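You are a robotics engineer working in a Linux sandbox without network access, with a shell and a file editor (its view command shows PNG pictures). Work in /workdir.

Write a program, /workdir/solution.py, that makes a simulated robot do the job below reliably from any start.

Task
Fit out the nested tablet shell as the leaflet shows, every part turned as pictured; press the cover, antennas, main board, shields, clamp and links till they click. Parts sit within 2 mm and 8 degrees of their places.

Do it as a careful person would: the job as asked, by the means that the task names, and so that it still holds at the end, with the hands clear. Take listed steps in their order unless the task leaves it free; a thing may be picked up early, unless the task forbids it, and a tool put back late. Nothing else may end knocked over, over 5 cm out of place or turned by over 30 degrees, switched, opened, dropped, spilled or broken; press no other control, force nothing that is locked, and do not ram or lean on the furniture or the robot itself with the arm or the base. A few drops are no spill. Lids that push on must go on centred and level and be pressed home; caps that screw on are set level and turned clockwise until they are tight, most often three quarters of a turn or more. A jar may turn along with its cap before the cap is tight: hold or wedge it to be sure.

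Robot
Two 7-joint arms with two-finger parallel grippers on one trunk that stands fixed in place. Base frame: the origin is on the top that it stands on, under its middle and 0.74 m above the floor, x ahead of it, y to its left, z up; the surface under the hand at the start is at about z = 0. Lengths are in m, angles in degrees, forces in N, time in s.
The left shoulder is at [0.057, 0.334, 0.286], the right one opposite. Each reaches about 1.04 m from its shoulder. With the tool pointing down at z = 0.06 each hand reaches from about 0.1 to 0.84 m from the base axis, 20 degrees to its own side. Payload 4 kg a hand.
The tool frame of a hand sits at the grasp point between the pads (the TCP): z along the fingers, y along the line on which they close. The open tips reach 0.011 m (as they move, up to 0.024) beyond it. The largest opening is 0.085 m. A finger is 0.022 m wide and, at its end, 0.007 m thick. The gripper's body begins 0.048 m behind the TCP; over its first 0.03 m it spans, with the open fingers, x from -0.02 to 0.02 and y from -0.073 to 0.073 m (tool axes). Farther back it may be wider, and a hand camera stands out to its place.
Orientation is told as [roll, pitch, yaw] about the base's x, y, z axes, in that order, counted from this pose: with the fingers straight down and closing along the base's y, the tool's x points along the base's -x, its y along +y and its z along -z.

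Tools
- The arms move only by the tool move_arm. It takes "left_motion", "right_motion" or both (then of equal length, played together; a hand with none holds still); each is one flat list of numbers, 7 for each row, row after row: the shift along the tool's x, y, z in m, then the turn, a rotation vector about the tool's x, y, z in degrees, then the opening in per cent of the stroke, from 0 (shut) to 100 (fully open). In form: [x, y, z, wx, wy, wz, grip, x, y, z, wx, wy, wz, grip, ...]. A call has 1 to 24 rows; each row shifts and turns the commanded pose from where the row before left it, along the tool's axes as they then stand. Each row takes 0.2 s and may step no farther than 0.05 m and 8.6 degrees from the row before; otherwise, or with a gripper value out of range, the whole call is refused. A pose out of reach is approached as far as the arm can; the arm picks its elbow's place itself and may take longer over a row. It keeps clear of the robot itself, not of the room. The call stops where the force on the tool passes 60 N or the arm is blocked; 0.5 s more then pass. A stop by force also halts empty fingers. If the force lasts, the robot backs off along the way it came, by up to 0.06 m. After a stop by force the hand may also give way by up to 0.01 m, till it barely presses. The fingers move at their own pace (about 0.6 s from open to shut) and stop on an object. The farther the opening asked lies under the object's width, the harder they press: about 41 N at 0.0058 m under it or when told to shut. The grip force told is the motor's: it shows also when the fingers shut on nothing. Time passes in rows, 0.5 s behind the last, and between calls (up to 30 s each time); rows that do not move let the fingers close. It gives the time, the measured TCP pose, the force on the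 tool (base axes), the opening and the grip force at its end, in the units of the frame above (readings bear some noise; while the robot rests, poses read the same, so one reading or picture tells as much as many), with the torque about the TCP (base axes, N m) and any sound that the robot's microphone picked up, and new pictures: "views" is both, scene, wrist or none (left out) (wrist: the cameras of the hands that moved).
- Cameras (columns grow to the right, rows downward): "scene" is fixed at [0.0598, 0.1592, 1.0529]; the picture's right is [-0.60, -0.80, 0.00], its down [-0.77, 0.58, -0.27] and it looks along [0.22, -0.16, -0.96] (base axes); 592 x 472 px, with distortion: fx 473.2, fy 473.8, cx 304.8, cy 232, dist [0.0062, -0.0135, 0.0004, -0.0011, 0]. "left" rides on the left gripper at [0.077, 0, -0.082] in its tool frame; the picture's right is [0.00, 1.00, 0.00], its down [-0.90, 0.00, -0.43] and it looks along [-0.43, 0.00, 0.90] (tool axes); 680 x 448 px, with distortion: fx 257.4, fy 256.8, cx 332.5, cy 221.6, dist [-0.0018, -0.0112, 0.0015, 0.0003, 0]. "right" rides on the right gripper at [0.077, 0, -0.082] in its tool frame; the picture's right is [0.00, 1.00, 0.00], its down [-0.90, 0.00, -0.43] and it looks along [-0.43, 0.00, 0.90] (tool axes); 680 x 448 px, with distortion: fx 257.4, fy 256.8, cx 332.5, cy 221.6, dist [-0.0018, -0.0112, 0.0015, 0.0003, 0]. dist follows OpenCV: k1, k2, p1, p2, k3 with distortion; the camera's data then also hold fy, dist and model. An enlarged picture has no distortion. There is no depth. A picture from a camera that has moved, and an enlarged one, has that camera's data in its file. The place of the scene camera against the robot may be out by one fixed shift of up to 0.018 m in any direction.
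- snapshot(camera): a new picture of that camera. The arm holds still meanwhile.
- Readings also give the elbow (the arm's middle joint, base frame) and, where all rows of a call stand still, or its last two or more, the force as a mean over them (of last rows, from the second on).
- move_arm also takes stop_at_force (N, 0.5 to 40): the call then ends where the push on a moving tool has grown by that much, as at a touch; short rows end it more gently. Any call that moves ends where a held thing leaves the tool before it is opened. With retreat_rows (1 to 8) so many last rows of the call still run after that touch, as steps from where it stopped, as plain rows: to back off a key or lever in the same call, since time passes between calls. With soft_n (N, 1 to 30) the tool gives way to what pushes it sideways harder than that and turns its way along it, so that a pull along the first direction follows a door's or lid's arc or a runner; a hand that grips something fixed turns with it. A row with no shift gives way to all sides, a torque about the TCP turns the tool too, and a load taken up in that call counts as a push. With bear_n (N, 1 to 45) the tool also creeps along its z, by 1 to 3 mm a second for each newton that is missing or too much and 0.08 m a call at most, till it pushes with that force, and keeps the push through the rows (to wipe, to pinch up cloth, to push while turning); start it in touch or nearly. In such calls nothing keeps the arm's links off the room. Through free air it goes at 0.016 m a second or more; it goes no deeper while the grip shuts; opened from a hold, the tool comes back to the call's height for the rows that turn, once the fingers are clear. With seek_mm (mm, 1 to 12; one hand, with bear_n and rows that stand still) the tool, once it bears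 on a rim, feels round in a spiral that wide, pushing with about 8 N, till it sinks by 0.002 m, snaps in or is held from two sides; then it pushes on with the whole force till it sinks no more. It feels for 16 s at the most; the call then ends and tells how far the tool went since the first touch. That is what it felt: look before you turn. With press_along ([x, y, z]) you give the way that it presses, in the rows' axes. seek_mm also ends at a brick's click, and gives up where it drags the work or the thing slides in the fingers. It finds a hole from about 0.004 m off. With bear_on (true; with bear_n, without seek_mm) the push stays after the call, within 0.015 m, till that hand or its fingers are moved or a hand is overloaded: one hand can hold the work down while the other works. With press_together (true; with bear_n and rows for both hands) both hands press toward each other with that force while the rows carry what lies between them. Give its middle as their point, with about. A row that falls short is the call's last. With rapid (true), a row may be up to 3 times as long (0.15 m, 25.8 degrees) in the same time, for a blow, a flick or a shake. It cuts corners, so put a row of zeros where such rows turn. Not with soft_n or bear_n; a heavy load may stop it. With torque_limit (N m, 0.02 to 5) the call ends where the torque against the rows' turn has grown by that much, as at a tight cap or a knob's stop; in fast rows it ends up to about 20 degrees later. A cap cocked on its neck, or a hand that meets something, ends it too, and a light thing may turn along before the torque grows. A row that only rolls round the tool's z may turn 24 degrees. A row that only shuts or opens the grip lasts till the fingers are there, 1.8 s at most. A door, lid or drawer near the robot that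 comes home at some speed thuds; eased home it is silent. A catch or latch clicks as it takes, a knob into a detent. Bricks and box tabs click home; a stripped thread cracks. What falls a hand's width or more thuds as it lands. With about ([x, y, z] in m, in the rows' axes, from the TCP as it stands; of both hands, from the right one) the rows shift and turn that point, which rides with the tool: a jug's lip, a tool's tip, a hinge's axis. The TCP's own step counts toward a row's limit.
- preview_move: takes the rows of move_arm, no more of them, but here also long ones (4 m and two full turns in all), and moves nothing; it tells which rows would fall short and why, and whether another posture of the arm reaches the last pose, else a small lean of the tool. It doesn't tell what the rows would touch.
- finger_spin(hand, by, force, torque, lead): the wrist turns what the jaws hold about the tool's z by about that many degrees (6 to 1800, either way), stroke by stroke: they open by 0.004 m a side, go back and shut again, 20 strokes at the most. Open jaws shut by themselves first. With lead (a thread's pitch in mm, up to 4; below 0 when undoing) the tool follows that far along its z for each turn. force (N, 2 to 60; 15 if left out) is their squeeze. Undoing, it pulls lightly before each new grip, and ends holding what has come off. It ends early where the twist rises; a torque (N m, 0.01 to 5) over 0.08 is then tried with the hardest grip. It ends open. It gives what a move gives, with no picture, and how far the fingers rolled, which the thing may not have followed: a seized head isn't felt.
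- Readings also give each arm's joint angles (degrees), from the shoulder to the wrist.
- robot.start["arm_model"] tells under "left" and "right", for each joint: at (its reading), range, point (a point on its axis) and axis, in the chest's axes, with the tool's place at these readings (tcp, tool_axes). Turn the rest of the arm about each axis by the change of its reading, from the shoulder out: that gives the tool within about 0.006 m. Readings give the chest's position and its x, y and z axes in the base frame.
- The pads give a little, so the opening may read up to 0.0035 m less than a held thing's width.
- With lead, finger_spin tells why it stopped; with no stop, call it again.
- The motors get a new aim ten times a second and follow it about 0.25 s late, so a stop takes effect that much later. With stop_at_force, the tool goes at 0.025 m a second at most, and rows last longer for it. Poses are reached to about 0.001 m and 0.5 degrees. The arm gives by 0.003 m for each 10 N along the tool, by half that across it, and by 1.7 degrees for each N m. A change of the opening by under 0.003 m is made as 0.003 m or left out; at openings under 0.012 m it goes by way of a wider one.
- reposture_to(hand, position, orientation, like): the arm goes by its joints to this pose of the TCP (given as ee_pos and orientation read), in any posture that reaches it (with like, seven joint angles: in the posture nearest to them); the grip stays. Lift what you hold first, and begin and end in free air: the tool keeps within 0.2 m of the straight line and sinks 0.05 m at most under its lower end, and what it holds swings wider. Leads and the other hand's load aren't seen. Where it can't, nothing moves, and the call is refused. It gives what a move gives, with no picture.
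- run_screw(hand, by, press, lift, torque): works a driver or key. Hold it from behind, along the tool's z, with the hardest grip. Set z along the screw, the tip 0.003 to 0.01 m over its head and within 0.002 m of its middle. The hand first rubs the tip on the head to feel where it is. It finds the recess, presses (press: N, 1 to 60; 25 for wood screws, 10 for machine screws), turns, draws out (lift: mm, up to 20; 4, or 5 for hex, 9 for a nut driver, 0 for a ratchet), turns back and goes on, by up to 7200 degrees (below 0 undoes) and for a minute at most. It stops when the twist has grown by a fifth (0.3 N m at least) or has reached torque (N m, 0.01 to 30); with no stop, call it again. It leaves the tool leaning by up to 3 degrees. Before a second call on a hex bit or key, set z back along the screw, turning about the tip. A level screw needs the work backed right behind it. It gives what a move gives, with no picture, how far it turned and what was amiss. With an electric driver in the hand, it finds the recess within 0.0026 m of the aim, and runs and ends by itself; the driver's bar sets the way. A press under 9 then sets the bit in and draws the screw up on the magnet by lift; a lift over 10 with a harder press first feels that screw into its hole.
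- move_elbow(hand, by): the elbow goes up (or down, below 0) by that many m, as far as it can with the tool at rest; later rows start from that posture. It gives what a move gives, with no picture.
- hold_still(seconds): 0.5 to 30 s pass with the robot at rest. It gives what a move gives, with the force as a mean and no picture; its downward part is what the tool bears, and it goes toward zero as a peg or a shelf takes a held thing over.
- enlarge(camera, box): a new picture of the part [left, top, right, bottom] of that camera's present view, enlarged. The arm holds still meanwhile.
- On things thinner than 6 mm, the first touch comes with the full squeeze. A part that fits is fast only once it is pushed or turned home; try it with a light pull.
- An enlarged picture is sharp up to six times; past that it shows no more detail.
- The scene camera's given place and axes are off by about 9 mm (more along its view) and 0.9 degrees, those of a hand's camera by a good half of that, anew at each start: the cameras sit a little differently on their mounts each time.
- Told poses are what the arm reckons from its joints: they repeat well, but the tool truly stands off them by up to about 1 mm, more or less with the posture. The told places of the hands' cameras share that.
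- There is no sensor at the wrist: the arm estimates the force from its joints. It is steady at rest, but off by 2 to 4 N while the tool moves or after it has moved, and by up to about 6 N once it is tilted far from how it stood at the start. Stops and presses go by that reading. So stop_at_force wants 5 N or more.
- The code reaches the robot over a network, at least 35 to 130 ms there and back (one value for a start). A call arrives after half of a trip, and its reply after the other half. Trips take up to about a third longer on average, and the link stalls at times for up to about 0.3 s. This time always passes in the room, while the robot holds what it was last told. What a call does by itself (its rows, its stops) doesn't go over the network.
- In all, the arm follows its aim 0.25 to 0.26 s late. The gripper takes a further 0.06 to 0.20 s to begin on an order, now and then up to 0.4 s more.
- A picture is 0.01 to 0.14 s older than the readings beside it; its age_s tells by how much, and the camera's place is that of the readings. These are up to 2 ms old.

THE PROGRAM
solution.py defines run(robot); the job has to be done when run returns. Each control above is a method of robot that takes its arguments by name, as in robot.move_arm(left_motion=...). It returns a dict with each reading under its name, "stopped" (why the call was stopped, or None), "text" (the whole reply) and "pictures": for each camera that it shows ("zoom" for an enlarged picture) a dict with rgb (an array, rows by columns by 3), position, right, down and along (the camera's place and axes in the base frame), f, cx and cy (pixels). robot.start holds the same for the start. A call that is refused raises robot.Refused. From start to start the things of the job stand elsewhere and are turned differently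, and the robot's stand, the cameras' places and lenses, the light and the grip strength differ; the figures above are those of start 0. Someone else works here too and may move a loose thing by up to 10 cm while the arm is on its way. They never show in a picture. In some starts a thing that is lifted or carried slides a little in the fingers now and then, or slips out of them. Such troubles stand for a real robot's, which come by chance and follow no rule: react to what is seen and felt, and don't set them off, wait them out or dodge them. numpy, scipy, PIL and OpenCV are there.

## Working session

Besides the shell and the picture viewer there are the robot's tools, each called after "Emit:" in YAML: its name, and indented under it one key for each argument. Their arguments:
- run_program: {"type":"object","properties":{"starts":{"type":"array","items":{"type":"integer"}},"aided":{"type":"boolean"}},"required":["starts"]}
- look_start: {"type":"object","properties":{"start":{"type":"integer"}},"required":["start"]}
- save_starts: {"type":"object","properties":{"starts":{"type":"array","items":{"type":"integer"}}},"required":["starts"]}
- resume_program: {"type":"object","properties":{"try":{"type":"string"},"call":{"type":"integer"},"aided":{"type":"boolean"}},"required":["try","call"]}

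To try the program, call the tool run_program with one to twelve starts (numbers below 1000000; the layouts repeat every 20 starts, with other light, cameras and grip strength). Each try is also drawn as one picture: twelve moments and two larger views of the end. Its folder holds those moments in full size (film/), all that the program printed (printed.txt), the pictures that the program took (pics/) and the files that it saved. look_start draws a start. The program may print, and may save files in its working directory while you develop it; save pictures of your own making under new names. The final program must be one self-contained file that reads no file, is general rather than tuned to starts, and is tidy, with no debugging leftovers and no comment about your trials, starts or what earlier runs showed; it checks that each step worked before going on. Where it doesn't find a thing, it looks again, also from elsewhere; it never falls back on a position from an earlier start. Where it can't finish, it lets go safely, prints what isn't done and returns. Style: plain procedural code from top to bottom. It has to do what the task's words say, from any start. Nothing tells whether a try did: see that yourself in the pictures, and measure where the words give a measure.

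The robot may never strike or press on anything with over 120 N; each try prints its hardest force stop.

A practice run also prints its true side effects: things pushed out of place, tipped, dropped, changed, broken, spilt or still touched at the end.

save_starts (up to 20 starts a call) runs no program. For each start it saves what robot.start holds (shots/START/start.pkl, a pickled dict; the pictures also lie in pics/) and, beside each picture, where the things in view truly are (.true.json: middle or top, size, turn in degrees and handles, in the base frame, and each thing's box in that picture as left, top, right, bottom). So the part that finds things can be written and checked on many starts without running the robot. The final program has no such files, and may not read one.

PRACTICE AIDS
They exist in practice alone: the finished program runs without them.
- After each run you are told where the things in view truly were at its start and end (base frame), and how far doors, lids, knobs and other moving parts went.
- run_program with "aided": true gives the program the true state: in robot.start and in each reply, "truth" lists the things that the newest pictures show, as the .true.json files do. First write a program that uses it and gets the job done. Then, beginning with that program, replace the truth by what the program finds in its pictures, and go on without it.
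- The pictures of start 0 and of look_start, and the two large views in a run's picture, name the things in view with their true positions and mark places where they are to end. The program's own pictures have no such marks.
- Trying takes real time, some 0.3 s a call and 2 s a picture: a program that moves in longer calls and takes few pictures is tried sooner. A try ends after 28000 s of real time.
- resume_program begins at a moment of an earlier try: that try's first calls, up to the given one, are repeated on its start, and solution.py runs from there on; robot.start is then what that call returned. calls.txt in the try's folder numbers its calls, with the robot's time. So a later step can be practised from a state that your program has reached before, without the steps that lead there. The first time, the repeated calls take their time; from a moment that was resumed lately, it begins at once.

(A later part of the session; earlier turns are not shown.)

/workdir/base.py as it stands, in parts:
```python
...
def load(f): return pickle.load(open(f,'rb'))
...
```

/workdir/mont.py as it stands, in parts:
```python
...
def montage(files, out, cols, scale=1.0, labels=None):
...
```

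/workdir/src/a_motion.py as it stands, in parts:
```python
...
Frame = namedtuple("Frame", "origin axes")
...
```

```bash
cd /workdir && ls && ls runs && cat src/a_motion.py
```

```text
ba1.py
ba2.py
base.py
dev1.py
geo.py
m1.py
m2.py
mont.py
pics
runs
shellpnp.py
shots
solution.py
src
start0
v
002_start1
003_start0
004_start0
005_start0
006_start0
007_start0
008_start0
009_start0
010_start3
011_start0
011_start3
from collections import namedtuple
from types import SimpleNamespace

import cv2
import numpy as np
from scipy.optimize import least_squares
from scipy.spatial.transform import Rotation

# A frame maps its own points to the base: origin + axes @ point.
Frame = namedtuple("Frame", "origin axes")
# A pose of a hand: its TCP, its turn about the vertical and its lean about the closing line.
Pose = namedtuple("Pose", "position yaw lean", defaults=[0.0])

UP = np.array([0.0, 0.0, 1.0])
STROKE = 85.0
WRIST_BEHIND = 309.5
WRIST_REACH = (256.0, 700.0)
WRIST_DEAD_ZONE = 25.0
# How far the fingertips reach beyond the TCP at these openings.
TIP_GAPS = [0.0, 12.0, 21.0, 30.0, 45.0, 50.5, 69.0, 85.0]
TIP_REACH = [23.9, 24.0, 23.8, 23.3, 21.6, 20.6, 16.3, 10.8]


class Trouble(Exception):
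    """A step did not work out."""


# ---------------------------------------------------------------- geometry

def turn(axis, degrees):
    return Rotation.from_euler(axis, degrees, degrees=True).as_matrix()


def small_turn(vector):
    return Rotation.from_rotvec(vector, degrees=True).as_matrix()


def wrap(degrees, period=360.0):
    return (degrees + period / 2) % period - period / 2


def level_frame(x, y, z, yaw):
    return Frame(np.array([x, y, z], float), turn("z", yaw))


def yaw_of(frame):
    return np.degrees(np.arctan2(frame.axes[1, 0], frame.axes[0, 0]))


def tilt_of(frame):
    return np.degrees(np.arccos(np.clip(frame.axes[2, 2], -1, 1)))


def outward(frame, points):
    return frame.origin + np.asarray(points, float) @ frame.axes.T


def inward(frame, points):
    return (np.asarray(points, float) - frame.origin) @ frame.axes


def compose(outer, inner):
    return Frame(outward(outer, inner.origin), outer.axes @ inner.axes)


def relative(outer, frame):
    return Frame(inward(outer, frame.origin), outer.axes.T @ frame.axes)


def corners(half_x, half_y, z=0.0):
    return np.array([[-half_x, -half_y, z], [half_x, -half_y, z], [half_x, half_y, z], [-half_x, half_y, z]])


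# ---------------------------------------------------------------- moving the hands

def tool_frame(pose):
    axes = turn("z", pose.yaw) @ turn("y", pose.lean) @ np.diag([-1.0, 1.0, -1.0])
    return Frame(np.asarray(pose.position, float), axes)


def raised(pose, by):
    return pose._replace(position=pose.position + UP * by)


def at_height(pose, z):
    return raised(pose, z - pose.position[2])


def make_hand(robot, name):
    """The record of one arm: its readings, its last aim and what is known of its camera."""
    start = robot.start
    shoulder = np.add(start["chest position"], start["arm_model"][name]["point"][1]) * 1000
    hand = SimpleNamespace(robot=robot, name=name, side=1 if name == "left" else -1, shoulder=shoulder,
                           opening=STROKE, tip_error=0.0, shell=None, parked=False)
    take_reading(hand, start)
    hand.aim = hand.tool
    hand.lens = start["pictures"][name]
    hand.mount = relative(hand.tool, told_camera(hand.lens))
    hand.mount_error = Frame(np.zeros(3), np.eye(3))
    pose = Pose(hand.tool.origin, start[name + "_orientation"][2])
    winding = bearing(hand, pose) + 180 - hand.side * start[name + "_joint angles"][6]
    hand.pose = pose._replace(yaw=winding + wrap(pose.yaw - winding))
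    return hand


def take_reading(hand, reply):
    axes = turn("xyz", reply[hand.name + "_orientation"]) @ np.diag([-1.0, 1.0, -1.0])
    hand.tool = Frame(np.array(reply[hand.name + "_ee_pos"]) * 1000, axes)
    hand.gap = reply[hand.name + "_finger_gap"] * 1000
    hand.squeeze = reply[hand.name + "_gripper_force"]
    hand.force = np.array(reply[hand.name + "_contact_force"])


def tip_reach(hand, gap):
    return np.interp(gap, TIP_GAPS, TIP_REACH) + hand.tip_error


def wrist_from_shoulder(hand, pose):
    return outward(tool_frame(pose), [0, 0, -WRIST_BEHIND]) - hand.shoulder


def bearing(hand, pose):
    x, y, _ = wrist_from_shoulder(hand, pose)
    return np.degrees(np.arctan2(y, x))


def unwound(hand, pose):
    """The same pose with its yaw counted so that the last joint stays inside its range on the way."""
    base = bearing(hand, pose)
    return pose._replace(yaw=base + (pose.yaw - base) % 360)


def within_reach(hand, pose):
    distance = np.linalg.norm(wrist_from_shoulder(hand, pose))
    return WRIST_REACH[0] <= distance <= WRIST_REACH[1] and abs(wrap(pose.yaw - bearing(hand, pose))) >= WRIST_DEAD_ZONE


def path(hand, start, goal, step, angle):
    """Tool frames from start to goal: a straight line, bent outward where it passes too near the shoulder."""
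    shift = goal.position - start.position
    count = int(max(1, np.ceil(np.linalg.norm(shift) / step),
                    np.ceil(np.hypot(goal.yaw - start.yaw, goal.lean - start.lean) / angle)))
    frames = []
    for share in np.arange(1, count) / count:
        pose = Pose(*(a + share * (b - a) for a, b in zip(start, goal)))
        wrist = wrist_from_shoulder(hand, pose)
        radius = np.hypot(*wrist[:2])
        lacking = np.sqrt(max(WRIST_REACH[0] ** 2 - wrist[2] ** 2, 0)) - radius
        if lacking > 0:
            pose = pose._replace(position=pose.position + np.append(wrist[:2], 0) * lacking / radius)
        frames.append(tool_frame(pose))
    return frames + [tool_frame(goal)]


def rows_along(start, frames, opening):
    rows = []
    for before, frame in zip([start] + frames, frames):
        step = relative(before, frame)
        spin = Rotation.from_matrix(step.axes).as_rotvec(degrees=True)
        rows += [*(step.origin / 1000), *spin, np.clip(100 * opening / STROKE, 0, 100)]
    return [float(value) for value in rows]


def send(hand, frames, **options):
    """Moves the tool through these frames and gives the reply of the last call."""
    hand.parked = False
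    for first in range(0, len(frames), 24):
        batch = frames[first:first + 24]
        motion = {hand.name + "_motion": rows_along(hand.aim, batch, hand.opening)}
        reply = hand.robot.move_arm(**motion, views="none", **options)
        take_reading(hand, reply)
        hand.aim = batch[-1]
        if reply["stopped"] or "bear_n" in options or "fell short" in reply["text"]:
            hand.aim = hand.tool
            yaw = hand.pose.yaw + wrap(yaw_of(hand.tool) + 180 - hand.pose.yaw)
            hand.pose = hand.pose._replace(position=hand.tool.origin, yaw=yaw)
            break
    return reply


def trust_reading(hand, share):
    """In free air the measured pose tells where the robot's own aim lies."""
    error = relative(hand.aim, hand.tool)
    spin = Rotation.from_matrix(error.axes).as_rotvec(degrees=True)
    hand.aim = compose(hand.aim, Frame(error.origin * share, small_turn(spin * share)))


def move(hand, goal, step=35.0, **options):
    """One move to the goal, which may end in contact."""
    goal = unwound(hand, goal)
    frames = path(hand, hand.pose, goal, step, 7.5)
    hand.pose = goal
    return send(hand, frames, **options)


def go(hand, goal, step=35.0, within=None):
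    """Moves through free air and checks that the hand got there; with 'within' it is nudged that near."""
    move(hand, goal, step)
    miss = np.linalg.norm(hand.tool.origin - goal.position)
    if miss > 5:
        raise Trouble(f"the {hand.name} hand stopped {miss:.0f} mm short of its goal")
    trust_reading(hand, 0.3)
    for _ in range(8 if within else 0):
        if np.abs(hand.tool.origin - goal.position).max() <= within:
            break
        move(hand, goal)
        trust_reading(hand, 0.3)


def travel(hand, goal, height, step=35.0):
    """Goes up to a free height, across, and down to the goal."""
    height = max(height, min(goal.position[2], hand.pose.position[2]))
    if hand.pose.position[2] < height - 1:
        go(hand, at_height(hand.pose, height), step)
    go(hand, at_height(goal, max(height, goal.position[2])), step)
    if goal.position[2] < height:
        go(hand, goal, step)


def set_opening(hand, opening):
    hand.opening = opening
    return send(hand, [hand.aim])


def can_follow(hand, poses):
    """Whether the arm reaches these poses one after the other, clear of the rest of the robot."""
    if not all(within_reach(hand, pose) for pose in poses):
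        return False
    frames, before = [], hand.pose
    for pose in poses:
        pose = unwound(hand, pose)
        frames += path(hand, before, pose, 150.0, 60.0)
        before = pose
    motion = {hand.name + "_motion": rows_along(hand.aim, frames[:24], hand.opening)}
    try:
        return "fall short" not in hand.robot.preview_move(**motion)["text"]
    except hand.robot.Refused:
        return False


def park(hand):
    """Takes the hand out to its own side, clear of the work and of the other arm."""
    if not hand.parked:
        position = np.array([hand.shoulder[0] + 170, hand.shoulder[1] + hand.side * 260, 300.0])
        travel(hand, Pose(position, hand.side * 150.0), 150.0)
        hand.parked = True


def take_turn(hand, hands):
    for other in hands:
        if other is not hand:
            park(other)


# ---------------------------------------------------------------- pictures

def told_camera(picture):
    left, _, right = np.linalg.svd(np.array([picture["right"], picture["down"], picture["along"]]).T)
    return Frame(np.array(picture["position"]) * 1000, left @ right)


def make_view(picture, camera):
    image = picture.get("rgb")
    return SimpleNamespace(image=image, camera=camera, told=told_camera(picture), dist=picture.get("dist"),
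                           focal=np.array([picture["f"], picture.get("fy", picture["f"])]),
                           centre=np.array([picture["cx"], picture["cy"]]) - 0.5)


def project(view, points):
    seen = inward(view.camera, points)
    flat = seen[..., :2] / np.maximum(seen[..., 2:], 1.0)
    if view.dist is not None:
        k1, k2, p1, p2, k3 = view.dist
        x, y = flat[..., 0], flat[..., 1]
        r2 = np.minimum(x * x + y * y, 3.0)
        radial = 1 + r2 * (k1 + r2 * (k2 + r2 * k3))
        flat = np.stack([x * radial + 2 * p1 * x * y + p2 * (r2 + 2 * x * x),
                         y * radial + p1 * (r2 + 2 * y * y) + 2 * p2 * x * y], -1)
    return flat * view.focal + view.centre


def sample(view, points):
    """The colours at a grid of points, and which of them lie in the picture."""
    pixels = project(view, points).astype(np.float32)
    height, width = view.image.shape[:2]
    inside = np.all((pixels > 1) & (pixels < [width - 2, height - 2]), -1)
    colours = cv2.remap(view.image.astype(np.float32), pixels[..., 0], pixels[..., 1], cv2.INTER_LINEAR)
    return colours, inside


def plan_grid(half_x, half_y, pitch):
    x = np.arange(-round(half_x / pitch), round(half_x / pitch) + 1) * pitch
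    y = np.arange(-round(half_y / pitch), round(half_y / pitch) + 1) * pitch
    return np.stack(np.broadcast_arrays(x[None, :], y[:, None], 0.0), -1)


def finish_view(hand, picture):
    view = make_view(picture, compose(told_camera(picture), hand.mount_error))
    view.tool = hand.tool
    return view


def wide_view(hand):
    return finish_view(hand, hand.robot.snapshot(camera=hand.name)["pictures"][hand.name])


def close_view(hand, points):
    """An enlarged picture that takes in these points, as far as the camera sees them."""
    camera = compose(compose(hand.tool, hand.mount), hand.mount_error)
    pixels = project(make_view(hand.lens, camera), points)
    size = np.array(hand.lens["rgb"].shape[1::-1])
    low, high = np.clip(pixels.min(0), 0, size), np.clip(pixels.max(0), 0, size)
    extent = np.maximum(high - low, size / 6)
    low = np.clip((low + high - extent) / 2, 0, size - extent)
    box = [int(value) for value in (*low, *(low + extent))]
    return finish_view(hand, hand.robot.enlarge(camera=hand.name, box=box)["pictures"]["zoom"])


def pose_to_see(point, yaw, height, ahead=8.0):
    """The pose at which the camera sees the point so many degrees ahead of straight down."""
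    back = (height + 82 - point[2]) * np.tan(np.radians(ahead)) - 77
    return Pose(np.array([point[0], point[1], height]) - turn("z", yaw) @ [back, 0, 0], yaw)
```

```bash
cd /workdir && cat src/b_shell.py dev1.py && cat mont.py
```

```text
# ---------------------------------------------------------------- the shell

FLOOR = 13.5
BOSSES = np.array([(-22, -67), (12, -67), (72, -66), (110, -64), (-111, -30), (-111, 30),
                   (20, 67), (72, 66), (110, 64)], float)
BOSSES = np.column_stack([BOSSES, np.full(len(BOSSES), 2.75)])


def spot_nest(view):
    """The rough frame of the nest, a light rim round a dark shell, up to half a turn."""
    pitch = 2.0
    below = level_frame(*view.camera.origin[:2], FLOOR, 0)
    grid = outward(below, plan_grid(350, 650, pitch))
    colours, inside = sample(view, grid)
    grey = np.where(inside, colours.min(-1), np.median(colours[inside])).astype(np.float32)
    best = (0.0, None)
    for yaw in np.arange(-180, 0, 3.0):
        x, y, _ = np.abs(plan_grid(170, 170, pitch) @ turn("z", yaw)).transpose(2, 0, 1)
        rim = np.maximum(x - 118, y - 73)
        pattern = np.select([rim < 0, rim < 14], [0.0, 1.0], 0.1).astype(np.float32)
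        fit = cv2.matchTemplate(grey, pattern, cv2.TM_CCOEFF_NORMED, mask=(rim < 24).astype(np.float32))
        fit[~np.isfinite(fit) | (fit > 1)] = 0
        row, column = np.unravel_index(fit.argmax(), fit.shape)
        if fit[row, column] > best[0]:
            half = len(pattern) // 2
            best = (fit[row, column], level_frame(*grid[row + half, column + half], yaw))
    return best[1] if best[0] > 0.5 else None


def peak_offset(before, at, after):
    return 0.5 * (before - after) / np.minimum(before - 2 * at + after, -1e-9)


def find_bosses(view, shell, search):
    """The shell's brass inserts that show in the view: their numbers and the rays to them."""
    pitch, half = 0.15, 18
    radius = np.linalg.norm(plan_grid(half * pitch, half * pitch, pitch), axis=-1)
    ring = cv2.GaussianBlur(((radius > 0.7) & (radius < 1.65)).astype(np.float32), (0, 0), 1.5)
    numbers, rays = [], []
    for number, boss in enumerate(BOSSES):
        grid = outward(shell, boss + plan_grid(search + half * pitch, search + half * pitch, pitch))
        colours, inside = sample(view, grid)
        brass = colours[..., 0] - colours[..., 2] + 0.3 * colours.mean(-1)
        fit = cv2.matchTemplate(brass, ring, cv2.TM_CCOEFF_NORMED)
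        fit *= cv2.erode(inside.astype(np.uint8), np.ones(ring.shape, np.uint8))[half:-half, half:-half]
        row, column = np.unravel_index(fit.argmax(), fit.shape)
        if fit[row, column] > 0.78 and 0 < min(row, column) and max(row, column) < len(fit) - 1:
            fine = [peak_offset(*fit[row, column - 1:column + 2]), peak_offset(*fit[row - 1:row + 2, column]), 0]
            ray = inward(view.camera, grid[row + half, column + half] + shell.axes @ fine * pitch)
            numbers.append(number)
            rays.append(ray[:2] / ray[2])
    return np.array(numbers, int), np.reshape(rays, (-1, 2))


def boss_misses(camera, shell, numbers, rays):
    """How far, in mm across the line of sight, the inserts lie from the rays to them."""
    seen = inward(camera, outward(shell, BOSSES[numbers]))
    return seen[:, :2] - rays * seen[:, 2:]


def adjust_camera(hand, sightings):
    """Fits the camera's true seat on the hand and the shell's frame to all sightings of the inserts."""
    def unpack(values):
        mount_error = Frame(values[:3], small_turn(values[3:6]))
        shell = level_frame(*(hand.shell.origin + [*values[6:8], 0]), yaw_of(hand.shell) + values[8])
        return mount_error, shell, values[9:].reshape(-1, 6)

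    def misses(values):
        mount_error, shell, arm_errors = unpack(values)
        found = []
        for (told, numbers, rays), error in zip(sightings, arm_errors):
            camera = compose(told, mount_error)
            camera = Frame(camera.origin + error[:3], small_turn(error[3:]) @ camera.axes)
            found.append(boss_misses(camera, shell, numbers, rays).ravel() / 0.05)
        priors = [values[:3] / 6, values[3:6] / 0.6, (arm_errors / [0.3, 0.3, 0.2, 0.06, 0.06, 0.03]).ravel()]
        return np.concatenate(found + priors)

    solution = least_squares(misses, np.zeros(9 + 6 * len(sightings)), loss="soft_l1", f_scale=2.0)
    hand.mount_error, hand.shell, _ = unpack(solution.x)
    return 0.05 * np.median(np.abs(solution.fun[:sum(rays.size for _, _, rays in sightings)]))


def calibrate(hand, shell):
    """Looks at the shell from several sides, to learn where it and this hand's camera truly are."""
    hand.shell, sightings = shell, []
    for angle, height in ((0, 170), (45, 220), (90, 210), (135, 220), (180, 170), (225, 220), (270, 210)):
        pose = pose_to_see(hand.shell.origin, yaw_of(shell) % 180 - 90 + hand.side * angle, height)
        if len(sightings) == 5 or not can_follow(hand, [pose]):
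            continue
        travel(hand, pose, 170.0)
        view = close_view(hand, outward(hand.shell, corners(130, 85)))
        options = [hand.shell]
        if not sightings:
            options.append(compose(hand.shell, level_frame(0, 0, 0, 180)))
        results = [find_bosses(view, option, 13.0) for option in options]
        best = int(np.argmax([len(numbers) for numbers, _ in results]))
        if len(results[best][0]) >= (4 if sightings else 6):
            hand.shell = options[best]
            sightings.append((view.told, *results[best]))
            miss = adjust_camera(hand, sightings)
    if len(sightings) < 3 or miss > 0.15:
        raise Trouble(f"the {hand.name} camera does not see the shell well enough")


def feel_floor(hand):
    """Touches the shell's floor with the shut fingers, which tells their true height."""
    for spot in ((19, 31, 0), (19, -31, 0), (-73, 0, 0)):
        for angle in (90, 180):
            above = Pose(outward(hand.shell, spot) + UP * (TIP_REACH[0] + 4), yaw_of(hand.shell) + angle * hand.side)
            if can_follow(hand, [above]):
                hand.opening = 0.0
                travel(hand, above, 90.0)
                move(hand, raised(above, -6.5), step=1.5)
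                hand.tip_error = hand.tool.origin[2] + 0.1 - FLOOR - TIP_REACH[0]
                move(hand, raised(above, 30))
                if abs(hand.tip_error) > 1.8:
                    raise Trouble("the shell's floor is not where the camera sees it")
                return
    raise Trouble(f"the {hand.name} hand does not reach the shell")


def find_shell(hands):
    """Looks down from several places until the nest shows."""
    for x, y in ((350, 100), (350, -100), (350, 300), (350, -300), (450, 150), (250, -150)):
        hand = hands[0] if y > 0 else hands[1]
        take_turn(hand, hands)
        pose = Pose(np.array([x, y, 350.0]), 0.0, 10.0)
        pose = pose._replace(yaw=hand.side * max(0, hand.side * bearing(hand, pose) + 35))
        if can_follow(hand, [pose]):
            travel(hand, pose, 250.0)
            nest = spot_nest(wide_view(hand))
            if nest is not None:
                return nest
    raise Trouble("the shell is nowhere to be seen")

import pickle,time
def run(robot):
    np.set_printoptions(precision=2,suppress=True,linewidth=200)
    hands=[make_hand(robot,n) for n in ('left','right')]
    t=time.time()
    shell=find_shell(hands); print('nest',shell.origin,yaw_of(shell),time.time()-t)
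    out={}
    for hand in hands:
        take_turn(hand,hands)
        calibrate(hand,shell); shell=hand.shell
        feel_floor(hand)
        print(hand.name,'shell',shell.origin,yaw_of(shell),'mount',hand.mount_error.origin,Rotation.from_matrix(hand.mount_error.axes).as_rotvec(degrees=True),'tip',hand.tip_error,time.time()-t)
        hand.opening=85
        c=outward(shell,[-310*hand.side,0,0])
        views=[];truth={}
        for yaw in (180,90*hand.side):
            pose=pose_to_see(c,yaw,300)
            if not can_follow(hand,[pose]): print('cannot',yaw); continue
            travel(hand,pose,200)
            r=robot.snapshot(camera=hand.name)
            for th in r['truth']: truth[(th['name'],tuple(th['centre']))]=th
            views.append(finish_view(hand,r['pictures'][hand.name]))
            views.append(close_view(hand,c+corners(170,170)))
        out[hand.name]=dict(shell=tuple(shell),truth=list(truth.values()),views=[{**vars(v),'camera':tuple(v.camera),'told':tuple(v.told),'tool':tuple(v.tool)} for v in views])
    pickle.dump(out,open('data.pkl','wb'))
import sys, numpy as np
from PIL import Image, ImageDraw
def montage(files, out, cols, scale=1.0, labels=None):
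    ims=[Image.open(f).convert('RGB') if isinstance(f,str) else Image.fromarray(f) for f in files]
    w=int(max(i.width for i in ims)*scale); h=int(max(i.height for i in ims)*scale)
    rows=(len(ims)+cols-1)//cols
    M=Image.new('RGB',(w*cols,h*rows))
    for k,i in enumerate(ims):
        i=i.resize((int(i.width*scale),int(i.height*scale)),Image.LANCZOS)
        if labels: ImageDraw.Draw(i).text((3,3),str(labels[k]),fill=(255,255,0))
        M.paste(i,((k%cols)*w,(k//cols)*h))
    M.save(out)
if __name__=='__main__':
    montage(sys.argv[4:],sys.argv[1],int(sys.argv[2]),float(sys.argv[3]),[f[-24:] for f in sys.argv[4:]])
```

```bash
cd /workdir && cat > dv.py <<'EOF'
import pickle,sys,glob
exec(''.join(open(f).read() for f in sorted(glob.glob('/workdir/src/*.py'))))
from mont import montage
np.set_printoptions(precision=2,suppress=True,linewidth=200)
def loadview(d):
    v=SimpleNamespace(**d)
    for k in ('camera','told','tool'):
        if k in d: setattr(v,k,Frame(*d[k]))
    return v
EOF
python3 -c "
from dv import *
ims=[]
for s in (0,3):
    d=pickle.load(open(f'runs/011_start{s}/data.pkl','rb'))
    for h in d:
        print(s,h,len(d[h]['views']))
        for t in d[h]['truth']: print('   ',t)
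        ims+=[v['image'] for v in d[h]['views'] if v['dist'] is None]
montage(ims,'v/a.png',3,0.9)
"
```

```text
0 left 4
    {'name': 'kitted charging board', 'centre': [0.401, -0.368, 0.015], 'size': [0.026, 0.044, 0.003], 'yaw': 74.0, 'tilt': 0, 'foot_top_z': [0.013, 0.016]}
    {'name': 'vibration motor', 'centre': [0.255, -0.193, 0.016], 'size': [0.012, 0.012, 0.005], 'yaw': -106.0, 'tilt': 0, 'foot_top_z': [0.013, 0.018]}
    {'name': 'headphone jack', 'centre': [0.237, -0.254, 0.016], 'size': [0.014, 0.012, 0.006], 'yaw': 166.0, 'tilt': 0, 'foot_top_z': [0.013, 0.019]}
    {'name': 'volume key block', 'centre': [0.261, -0.342, 0.016], 'size': [0.024, 0.012, 0.006], 'yaw': -20.0, 'tilt': 0, 'foot_top_z': [0.013, 0.019]}
    {'name': 'rear camera', 'centre': [0.266, 0.265, 0.016], 'size': [0.014, 0.014, 0.006], 'yaw': -59.0, 'tilt': 0, 'foot_top_z': [0.013, 0.019]}
    {'name': 'front camera', 'centre': [0.231, 0.342, 0.016], 'size': [0.012, 0.012, 0.006], 'yaw': -73.0, 'tilt': 0, 'foot_top_z': [0.013, 0.019]}
    {'name': 'battery cell', 'centre': [0.366, -0.22, 0.015], 'size': [0.09, 0.044, 0.004], 'yaw': -104.0, 'tilt': 0, 'foot_top_z': [0.013, 0.017]}
    {'name': 'speaker box', 'centre': [0.308, -0.177, 0.016], 'size': [0.02, 0.03, 0.006], 'yaw': -103.0, 'tilt': 0, 'foot_top_z': [0.013, 0.019]}
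    {'name': 'battery cell', 'centre': [0.33, -0.339, 0.015], 'size': [0.09, 0.044, 0.004], 'yaw': -108.0, 'tilt': 0, 'foot_top_z': [0.013, 0.017]}
    {'name': 'speaker box', 'centre': [0.293, -0.235, 0.016], 'size': [0.02, 0.03, 0.006], 'yaw': -14.0, 'tilt': 0, 'foot_top_z': [0.013, 0.019]}
    {'name': 'port cover', 'centre': [0.273, -0.29, 0.015], 'size': [0.012, 0.03, 0.005], 'yaw': -109.0, 'tilt': 0, 'foot_top_z': [0.013, 0.018]}
    {'name': 'ribbon clamp', 'centre': [0.258, 0.396, 0.016], 'size': [0.01, 0.024, 0.006], 'yaw': -69.0, 'tilt': 0, 'foot_top_z': [0.013, 0.019]}
    {'name': 'main board', 'centre': [0.394, 0.314, 0.015], 'size': [0.05, 0.088, 0.004], 'yaw': -63.0, 'tilt': 0, 'foot_top_z': [0.013, 0.017]}
    {'name': 'large shield', 'centre': [0.39, 0.396, 0.012], 'size': [0.028, 0.026, 0.003], 'yaw': 25.0, 'tilt': 0, 'foot_top_z': [0.011, 0.014]}
    {'name': 'small shield', 'centre': [0.361, 0.457, 0.012], 'size': [0.028, 0.018, 0.003], 'yaw': -68.0, 'tilt': 0, 'foot_top_z': [0.011, 0.014]}
    {'name': 'antenna', 'centre': [0.317, 0.274, 0.016], 'size': [0.026, 0.014, 0.005], 'yaw': -62.0, 'tilt': 0, 'foot_top_z': [0.013, 0.018]}
0 right 4
    {'name': 'kitted charging board', 'centre': [0.401, -0.368, 0.015], 'size': [0.026, 0.044, 0.003], 'yaw': 74.0, 'tilt': 0, 'foot_top_z': [0.013, 0.016]}
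    {'name': 'vibration motor', 'centre': [0.255, -0.193, 0.016], 'size': [0.012, 0.012, 0.005], 'yaw': -106.0, 'tilt': 0, 'foot_top_z': [0.013, 0.018]}
    {'name': 'headphone jack', 'centre': [0.237, -0.254, 0.016], 'size': [0.014, 0.012, 0.006], 'yaw': 166.0, 'tilt': 0, 'foot_top_z': [0.013, 0.019]}
    {'name': 'volume key block', 'centre': [0.261, -0.342, 0.016], 'size': [0.024, 0.012, 0.006], 'yaw': -20.0, 'tilt': 0, 'foot_top_z': [0.013, 0.019]}
    {'name': 'rear camera', 'centre': [0.266, 0.265, 0.016], 'size': [0.014, 0.014, 0.006], 'yaw': -59.0, 'tilt': 0, 'foot_top_z': [0.013, 0.019]}
    {'name': 'front camera', 'centre': [0.231, 0.342, 0.016], 'size': [0.012, 0.012, 0.006], 'yaw': -73.0, 'tilt': 0, 'foot_top_z': [0.013, 0.019]}
    {'name': 'battery cell', 'centre': [0.366, -0.22, 0.015], 'size': [0.09, 0.044, 0.004], 'yaw': -104.0, 'tilt': 0, 'foot_top_z': [0.013, 0.017]}
    {'name': 'speaker box', 'centre': [0.308, -0.177, 0.016], 'size': [0.02, 0.03, 0.006], 'yaw': -103.0, 'tilt': 0, 'foot_top_z': [0.013, 0.019]}
    {'name': 'battery cell', 'centre': [0.33, -0.339, 0.015], 'size': [0.09, 0.044, 0.004], 'yaw': -108.0, 'tilt': 0, 'foot_top_z': [0.013, 0.017]}
    {'name': 'speaker box', 'centre': [0.293, -0.235, 0.016], 'size': [0.02, 0.03, 0.006], 'yaw': -14.0, 'tilt': 0, 'foot_top_z': [0.013, 0.019]}
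    {'name': 'port cover', 'centre': [0.273, -0.29, 0.015], 'size': [0.012, 0.03, 0.005], 'yaw': -109.0, 'tilt': 0, 'foot_top_z': [0.013, 0.018]}
    {'name': 'ribbon clamp', 'centre': [0.258, 0.396, 0.016], 'size': [0.01, 0.024, 0.006], 'yaw': -69.0, 'tilt': 0, 'foot_top_z': [0.013, 0.019]}
    {'name': 'main board', 'centre': [0.394, 0.314, 0.015], 'size': [0.05, 0.088, 0.004], 'yaw': -63.0, 'tilt': 0, 'foot_top_z': [0.013, 0.017]}
    {'name': 'large shield', 'centre': [0.39, 0.396, 0.012], 'size': [0.028, 0.026, 0.003], 'yaw': 25.0, 'tilt': 0, 'foot_top_z': [0.011, 0.014]}
    {'name': 'small shield', 'centre': [0.361, 0.457, 0.012], 'size': [0.028, 0.018, 0.003], 'yaw': -68.0, 'tilt': 0, 'foot_top_z': [0.011, 0.014]}
    {'name': 'antenna', 'centre': [0.317, 0.274, 0.016], 'size': [0.026, 0.014, 0.005], 'yaw': -62.0, 'tilt': 0, 'foot_top_z': [0.013, 0.018]}
3 left 4
    {'name': 'kitted charging board', 'centre': [0.343, -0.611, 0.015], 'size': [0.026, 0.044, 0.003], 'yaw': 84.0, 'tilt': 0, 'foot_top_z': [0.013, 0.016]}
    {'name': 'vibration motor', 'centre': [0.169, -0.465, 0.016], 'size': [0.012, 0.012, 0.005], 'yaw': -96.0, 'tilt': 0, 'foot_top_z': [0.013, 0.018]}
    {'name': 'headphone jack', 'centre': [0.161, -0.529, 0.016], 'size': [0.014, 0.012, 0.006], 'yaw': 176.0, 'tilt': 0, 'foot_top_z': [0.013, 0.019]}
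    {'name': 'volume key block', 'centre': [0.2, -0.611, 0.016], 'size': [0.024, 0.012, 0.006], 'yaw': -10.0, 'tilt': 0, 'foot_top_z': [0.013, 0.019]}
    {'name': 'rear camera', 'centre': [0.103, 0.074, 0.016], 'size': [0.014, 0.014, 0.006], 'yaw': -102.0, 'tilt': 0, 'foot_top_z': [0.013, 0.019]}
    {'name': 'front camera', 'centre': [0.129, 0.154, 0.016], 'size': [0.012, 0.012, 0.006], 'yaw': -116.0, 'tilt': 0, 'foot_top_z': [0.013, 0.019]}
    {'name': 'battery cell', 'centre': [0.282, -0.472, 0.015], 'size': [0.09, 0.044, 0.004], 'yaw': -94.0, 'tilt': 0, 'foot_top_z': [0.013, 0.017]}
    {'name': 'speaker box', 'centre': [0.217, -0.44, 0.016], 'size': [0.02, 0.03, 0.006], 'yaw': -93.0, 'tilt': 0, 'foot_top_z': [0.013, 0.019]}
    {'name': 'battery cell', 'centre': [0.268, -0.595, 0.015], 'size': [0.09, 0.044, 0.004], 'yaw': -98.0, 'tilt': 0, 'foot_top_z': [0.013, 0.017]}
    {'name': 'speaker box', 'centre': [0.213, -0.5, 0.016], 'size': [0.02, 0.03, 0.006], 'yaw': -4.0, 'tilt': 0, 'foot_top_z': [0.013, 0.019]}
    {'name': 'port cover', 'centre': [0.204, -0.557, 0.015], 'size': [0.012, 0.03, 0.005], 'yaw': -99.0, 'tilt': 0, 'foot_top_z': [0.013, 0.018]}
    {'name': 'ribbon clamp', 'centre': [0.186, 0.175, 0.016], 'size': [0.01, 0.024, 0.006], 'yaw': -112.0, 'tilt': 0, 'foot_top_z': [0.013, 0.019]}
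    {'name': 'main board', 'centre': [0.23, 0.022, 0.015], 'size': [0.05, 0.088, 0.004], 'yaw': -106.0, 'tilt': 0, 'foot_top_z': [0.013, 0.017]}
    {'name': 'large shield', 'centre': [0.282, 0.085, 0.012], 'size': [0.028, 0.026, 0.003], 'yaw': -18.0, 'tilt': 0, 'foot_top_z': [0.011, 0.014]}
    {'name': 'small shield', 'centre': [0.303, 0.15, 0.012], 'size': [0.028, 0.018, 0.003], 'yaw': -111.0, 'tilt': 0, 'foot_top_z': [0.011, 0.014]}
    {'name': 'antenna', 'centre': [0.146, 0.046, 0.016], 'size': [0.026, 0.014, 0.005], 'yaw': -105.0, 'tilt': 0, 'foot_top_z': [0.013, 0.018]}
    {'name': 'battery link', 'centre': [0.223, 0.109, 0.014], 'size': [0.039, 0.012, 0.004], 'yaw': -104.0, 'tilt': 0, 'foot_top_z': [0.012, 0.016]}
3 right 4
    {'name': 'kitted charging board', 'centre': [0.343, -0.611, 0.015], 'size': [0.026, 0.044, 0.003], 'yaw': 84.0, 'tilt': 0, 'foot_top_z': [0.013, 0.016]}
    {'name': 'vibration motor', 'centre': [0.169, -0.465, 0.016], 'size': [0.012, 0.012, 0.005], 'yaw': -96.0, 'tilt': 0, 'foot_top_z': [0.013, 0.018]}
    {'name': 'headphone jack', 'centre': [0.161, -0.529, 0.016], 'size': [0.014, 0.012, 0.006], 'yaw': 176.0, 'tilt': 0, 'foot_top_z': [0.013, 0.019]}
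    {'name': 'volume key block', 'centre': [0.2, -0.611, 0.016], 'size': [0.024, 0.012, 0.006], 'yaw': -10.0, 'tilt': 0, 'foot_top_z': [0.013, 0.019]}
    {'name': 'rear camera', 'centre': [0.103, 0.074, 0.016], 'size': [0.014, 0.014, 0.006], 'yaw': -102.0, 'tilt': 0, 'foot_top_z': [0.013, 0.019]}
    {'name': 'front camera', 'centre': [0.129, 0.154, 0.016], 'size': [0.012, 0.012, 0.006], 'yaw': -116.0, 'tilt': 0, 'foot_top_z': [0.013, 0.019]}
    {'name': 'battery cell', 'centre': [0.282, -0.472, 0.015], 'size': [0.09, 0.044, 0.004], 'yaw': -94.0, 'tilt': 0, 'foot_top_z': [0.013, 0.017]}
    {'name': 'speaker box', 'centre': [0.217, -0.44, 0.016], 'size': [0.02, 0.03, 0.006], 'yaw': -93.0, 'tilt': 0, 'foot_top_z': [0.013, 0.019]}
    {'name': 'battery cell', 'centre': [0.268, -0.595, 0.015], 'size': [0.09, 0.044, 0.004], 'yaw': -98.0, 'tilt': 0, 'foot_top_z': [0.013, 0.017]}
    {'name': 'speaker box', 'centre': [0.213, -0.5, 0.016], 'size': [0.02, 0.03, 0.006], 'yaw': -4.0, 'tilt': 0, 'foot_top_z': [0.013, 0.019]}
    {'name': 'port cover', 'centre': [0.204, -0.557, 0.015], 'size': [0.012, 0.03, 0.005], 'yaw': -99.0, 'tilt': 0, 'foot_top_z': [0.013, 0.018]}
    {'name': 'ribbon clamp', 'centre': [0.186, 0.175, 0.016], 'size': [0.01, 0.024, 0.006], 'yaw': -112.0, 'tilt': 0, 'foot_top_z': [0.013, 0.019]}
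    {'name': 'main board', 'centre': [0.23, 0.022, 0.015], 'size': [0.05, 0.088, 0.004], 'yaw': -106.0, 'tilt': 0, 'foot_top_z': [0.013, 0.017]}
    {'name': 'large shield', 'centre': [0.282, 0.085, 0.012], 'size': [0.028, 0.026, 0.003], 'yaw': -18.0, 'tilt': 0, 'foot_top_z': [0.011, 0.014]}
    {'name': 'small shield', 'centre': [0.303, 0.15, 0.012], 'size': [0.028, 0.018, 0.003], 'yaw': -111.0, 'tilt': 0, 'foot_top_z': [0.011, 0.014]}
    {'name': 'antenna', 'centre': [0.146, 0.046, 0.016], 'size': [0.026, 0.014, 0.005], 'yaw': -105.0, 'tilt': 0, 'foot_top_z': [0.013, 0.018]}
```

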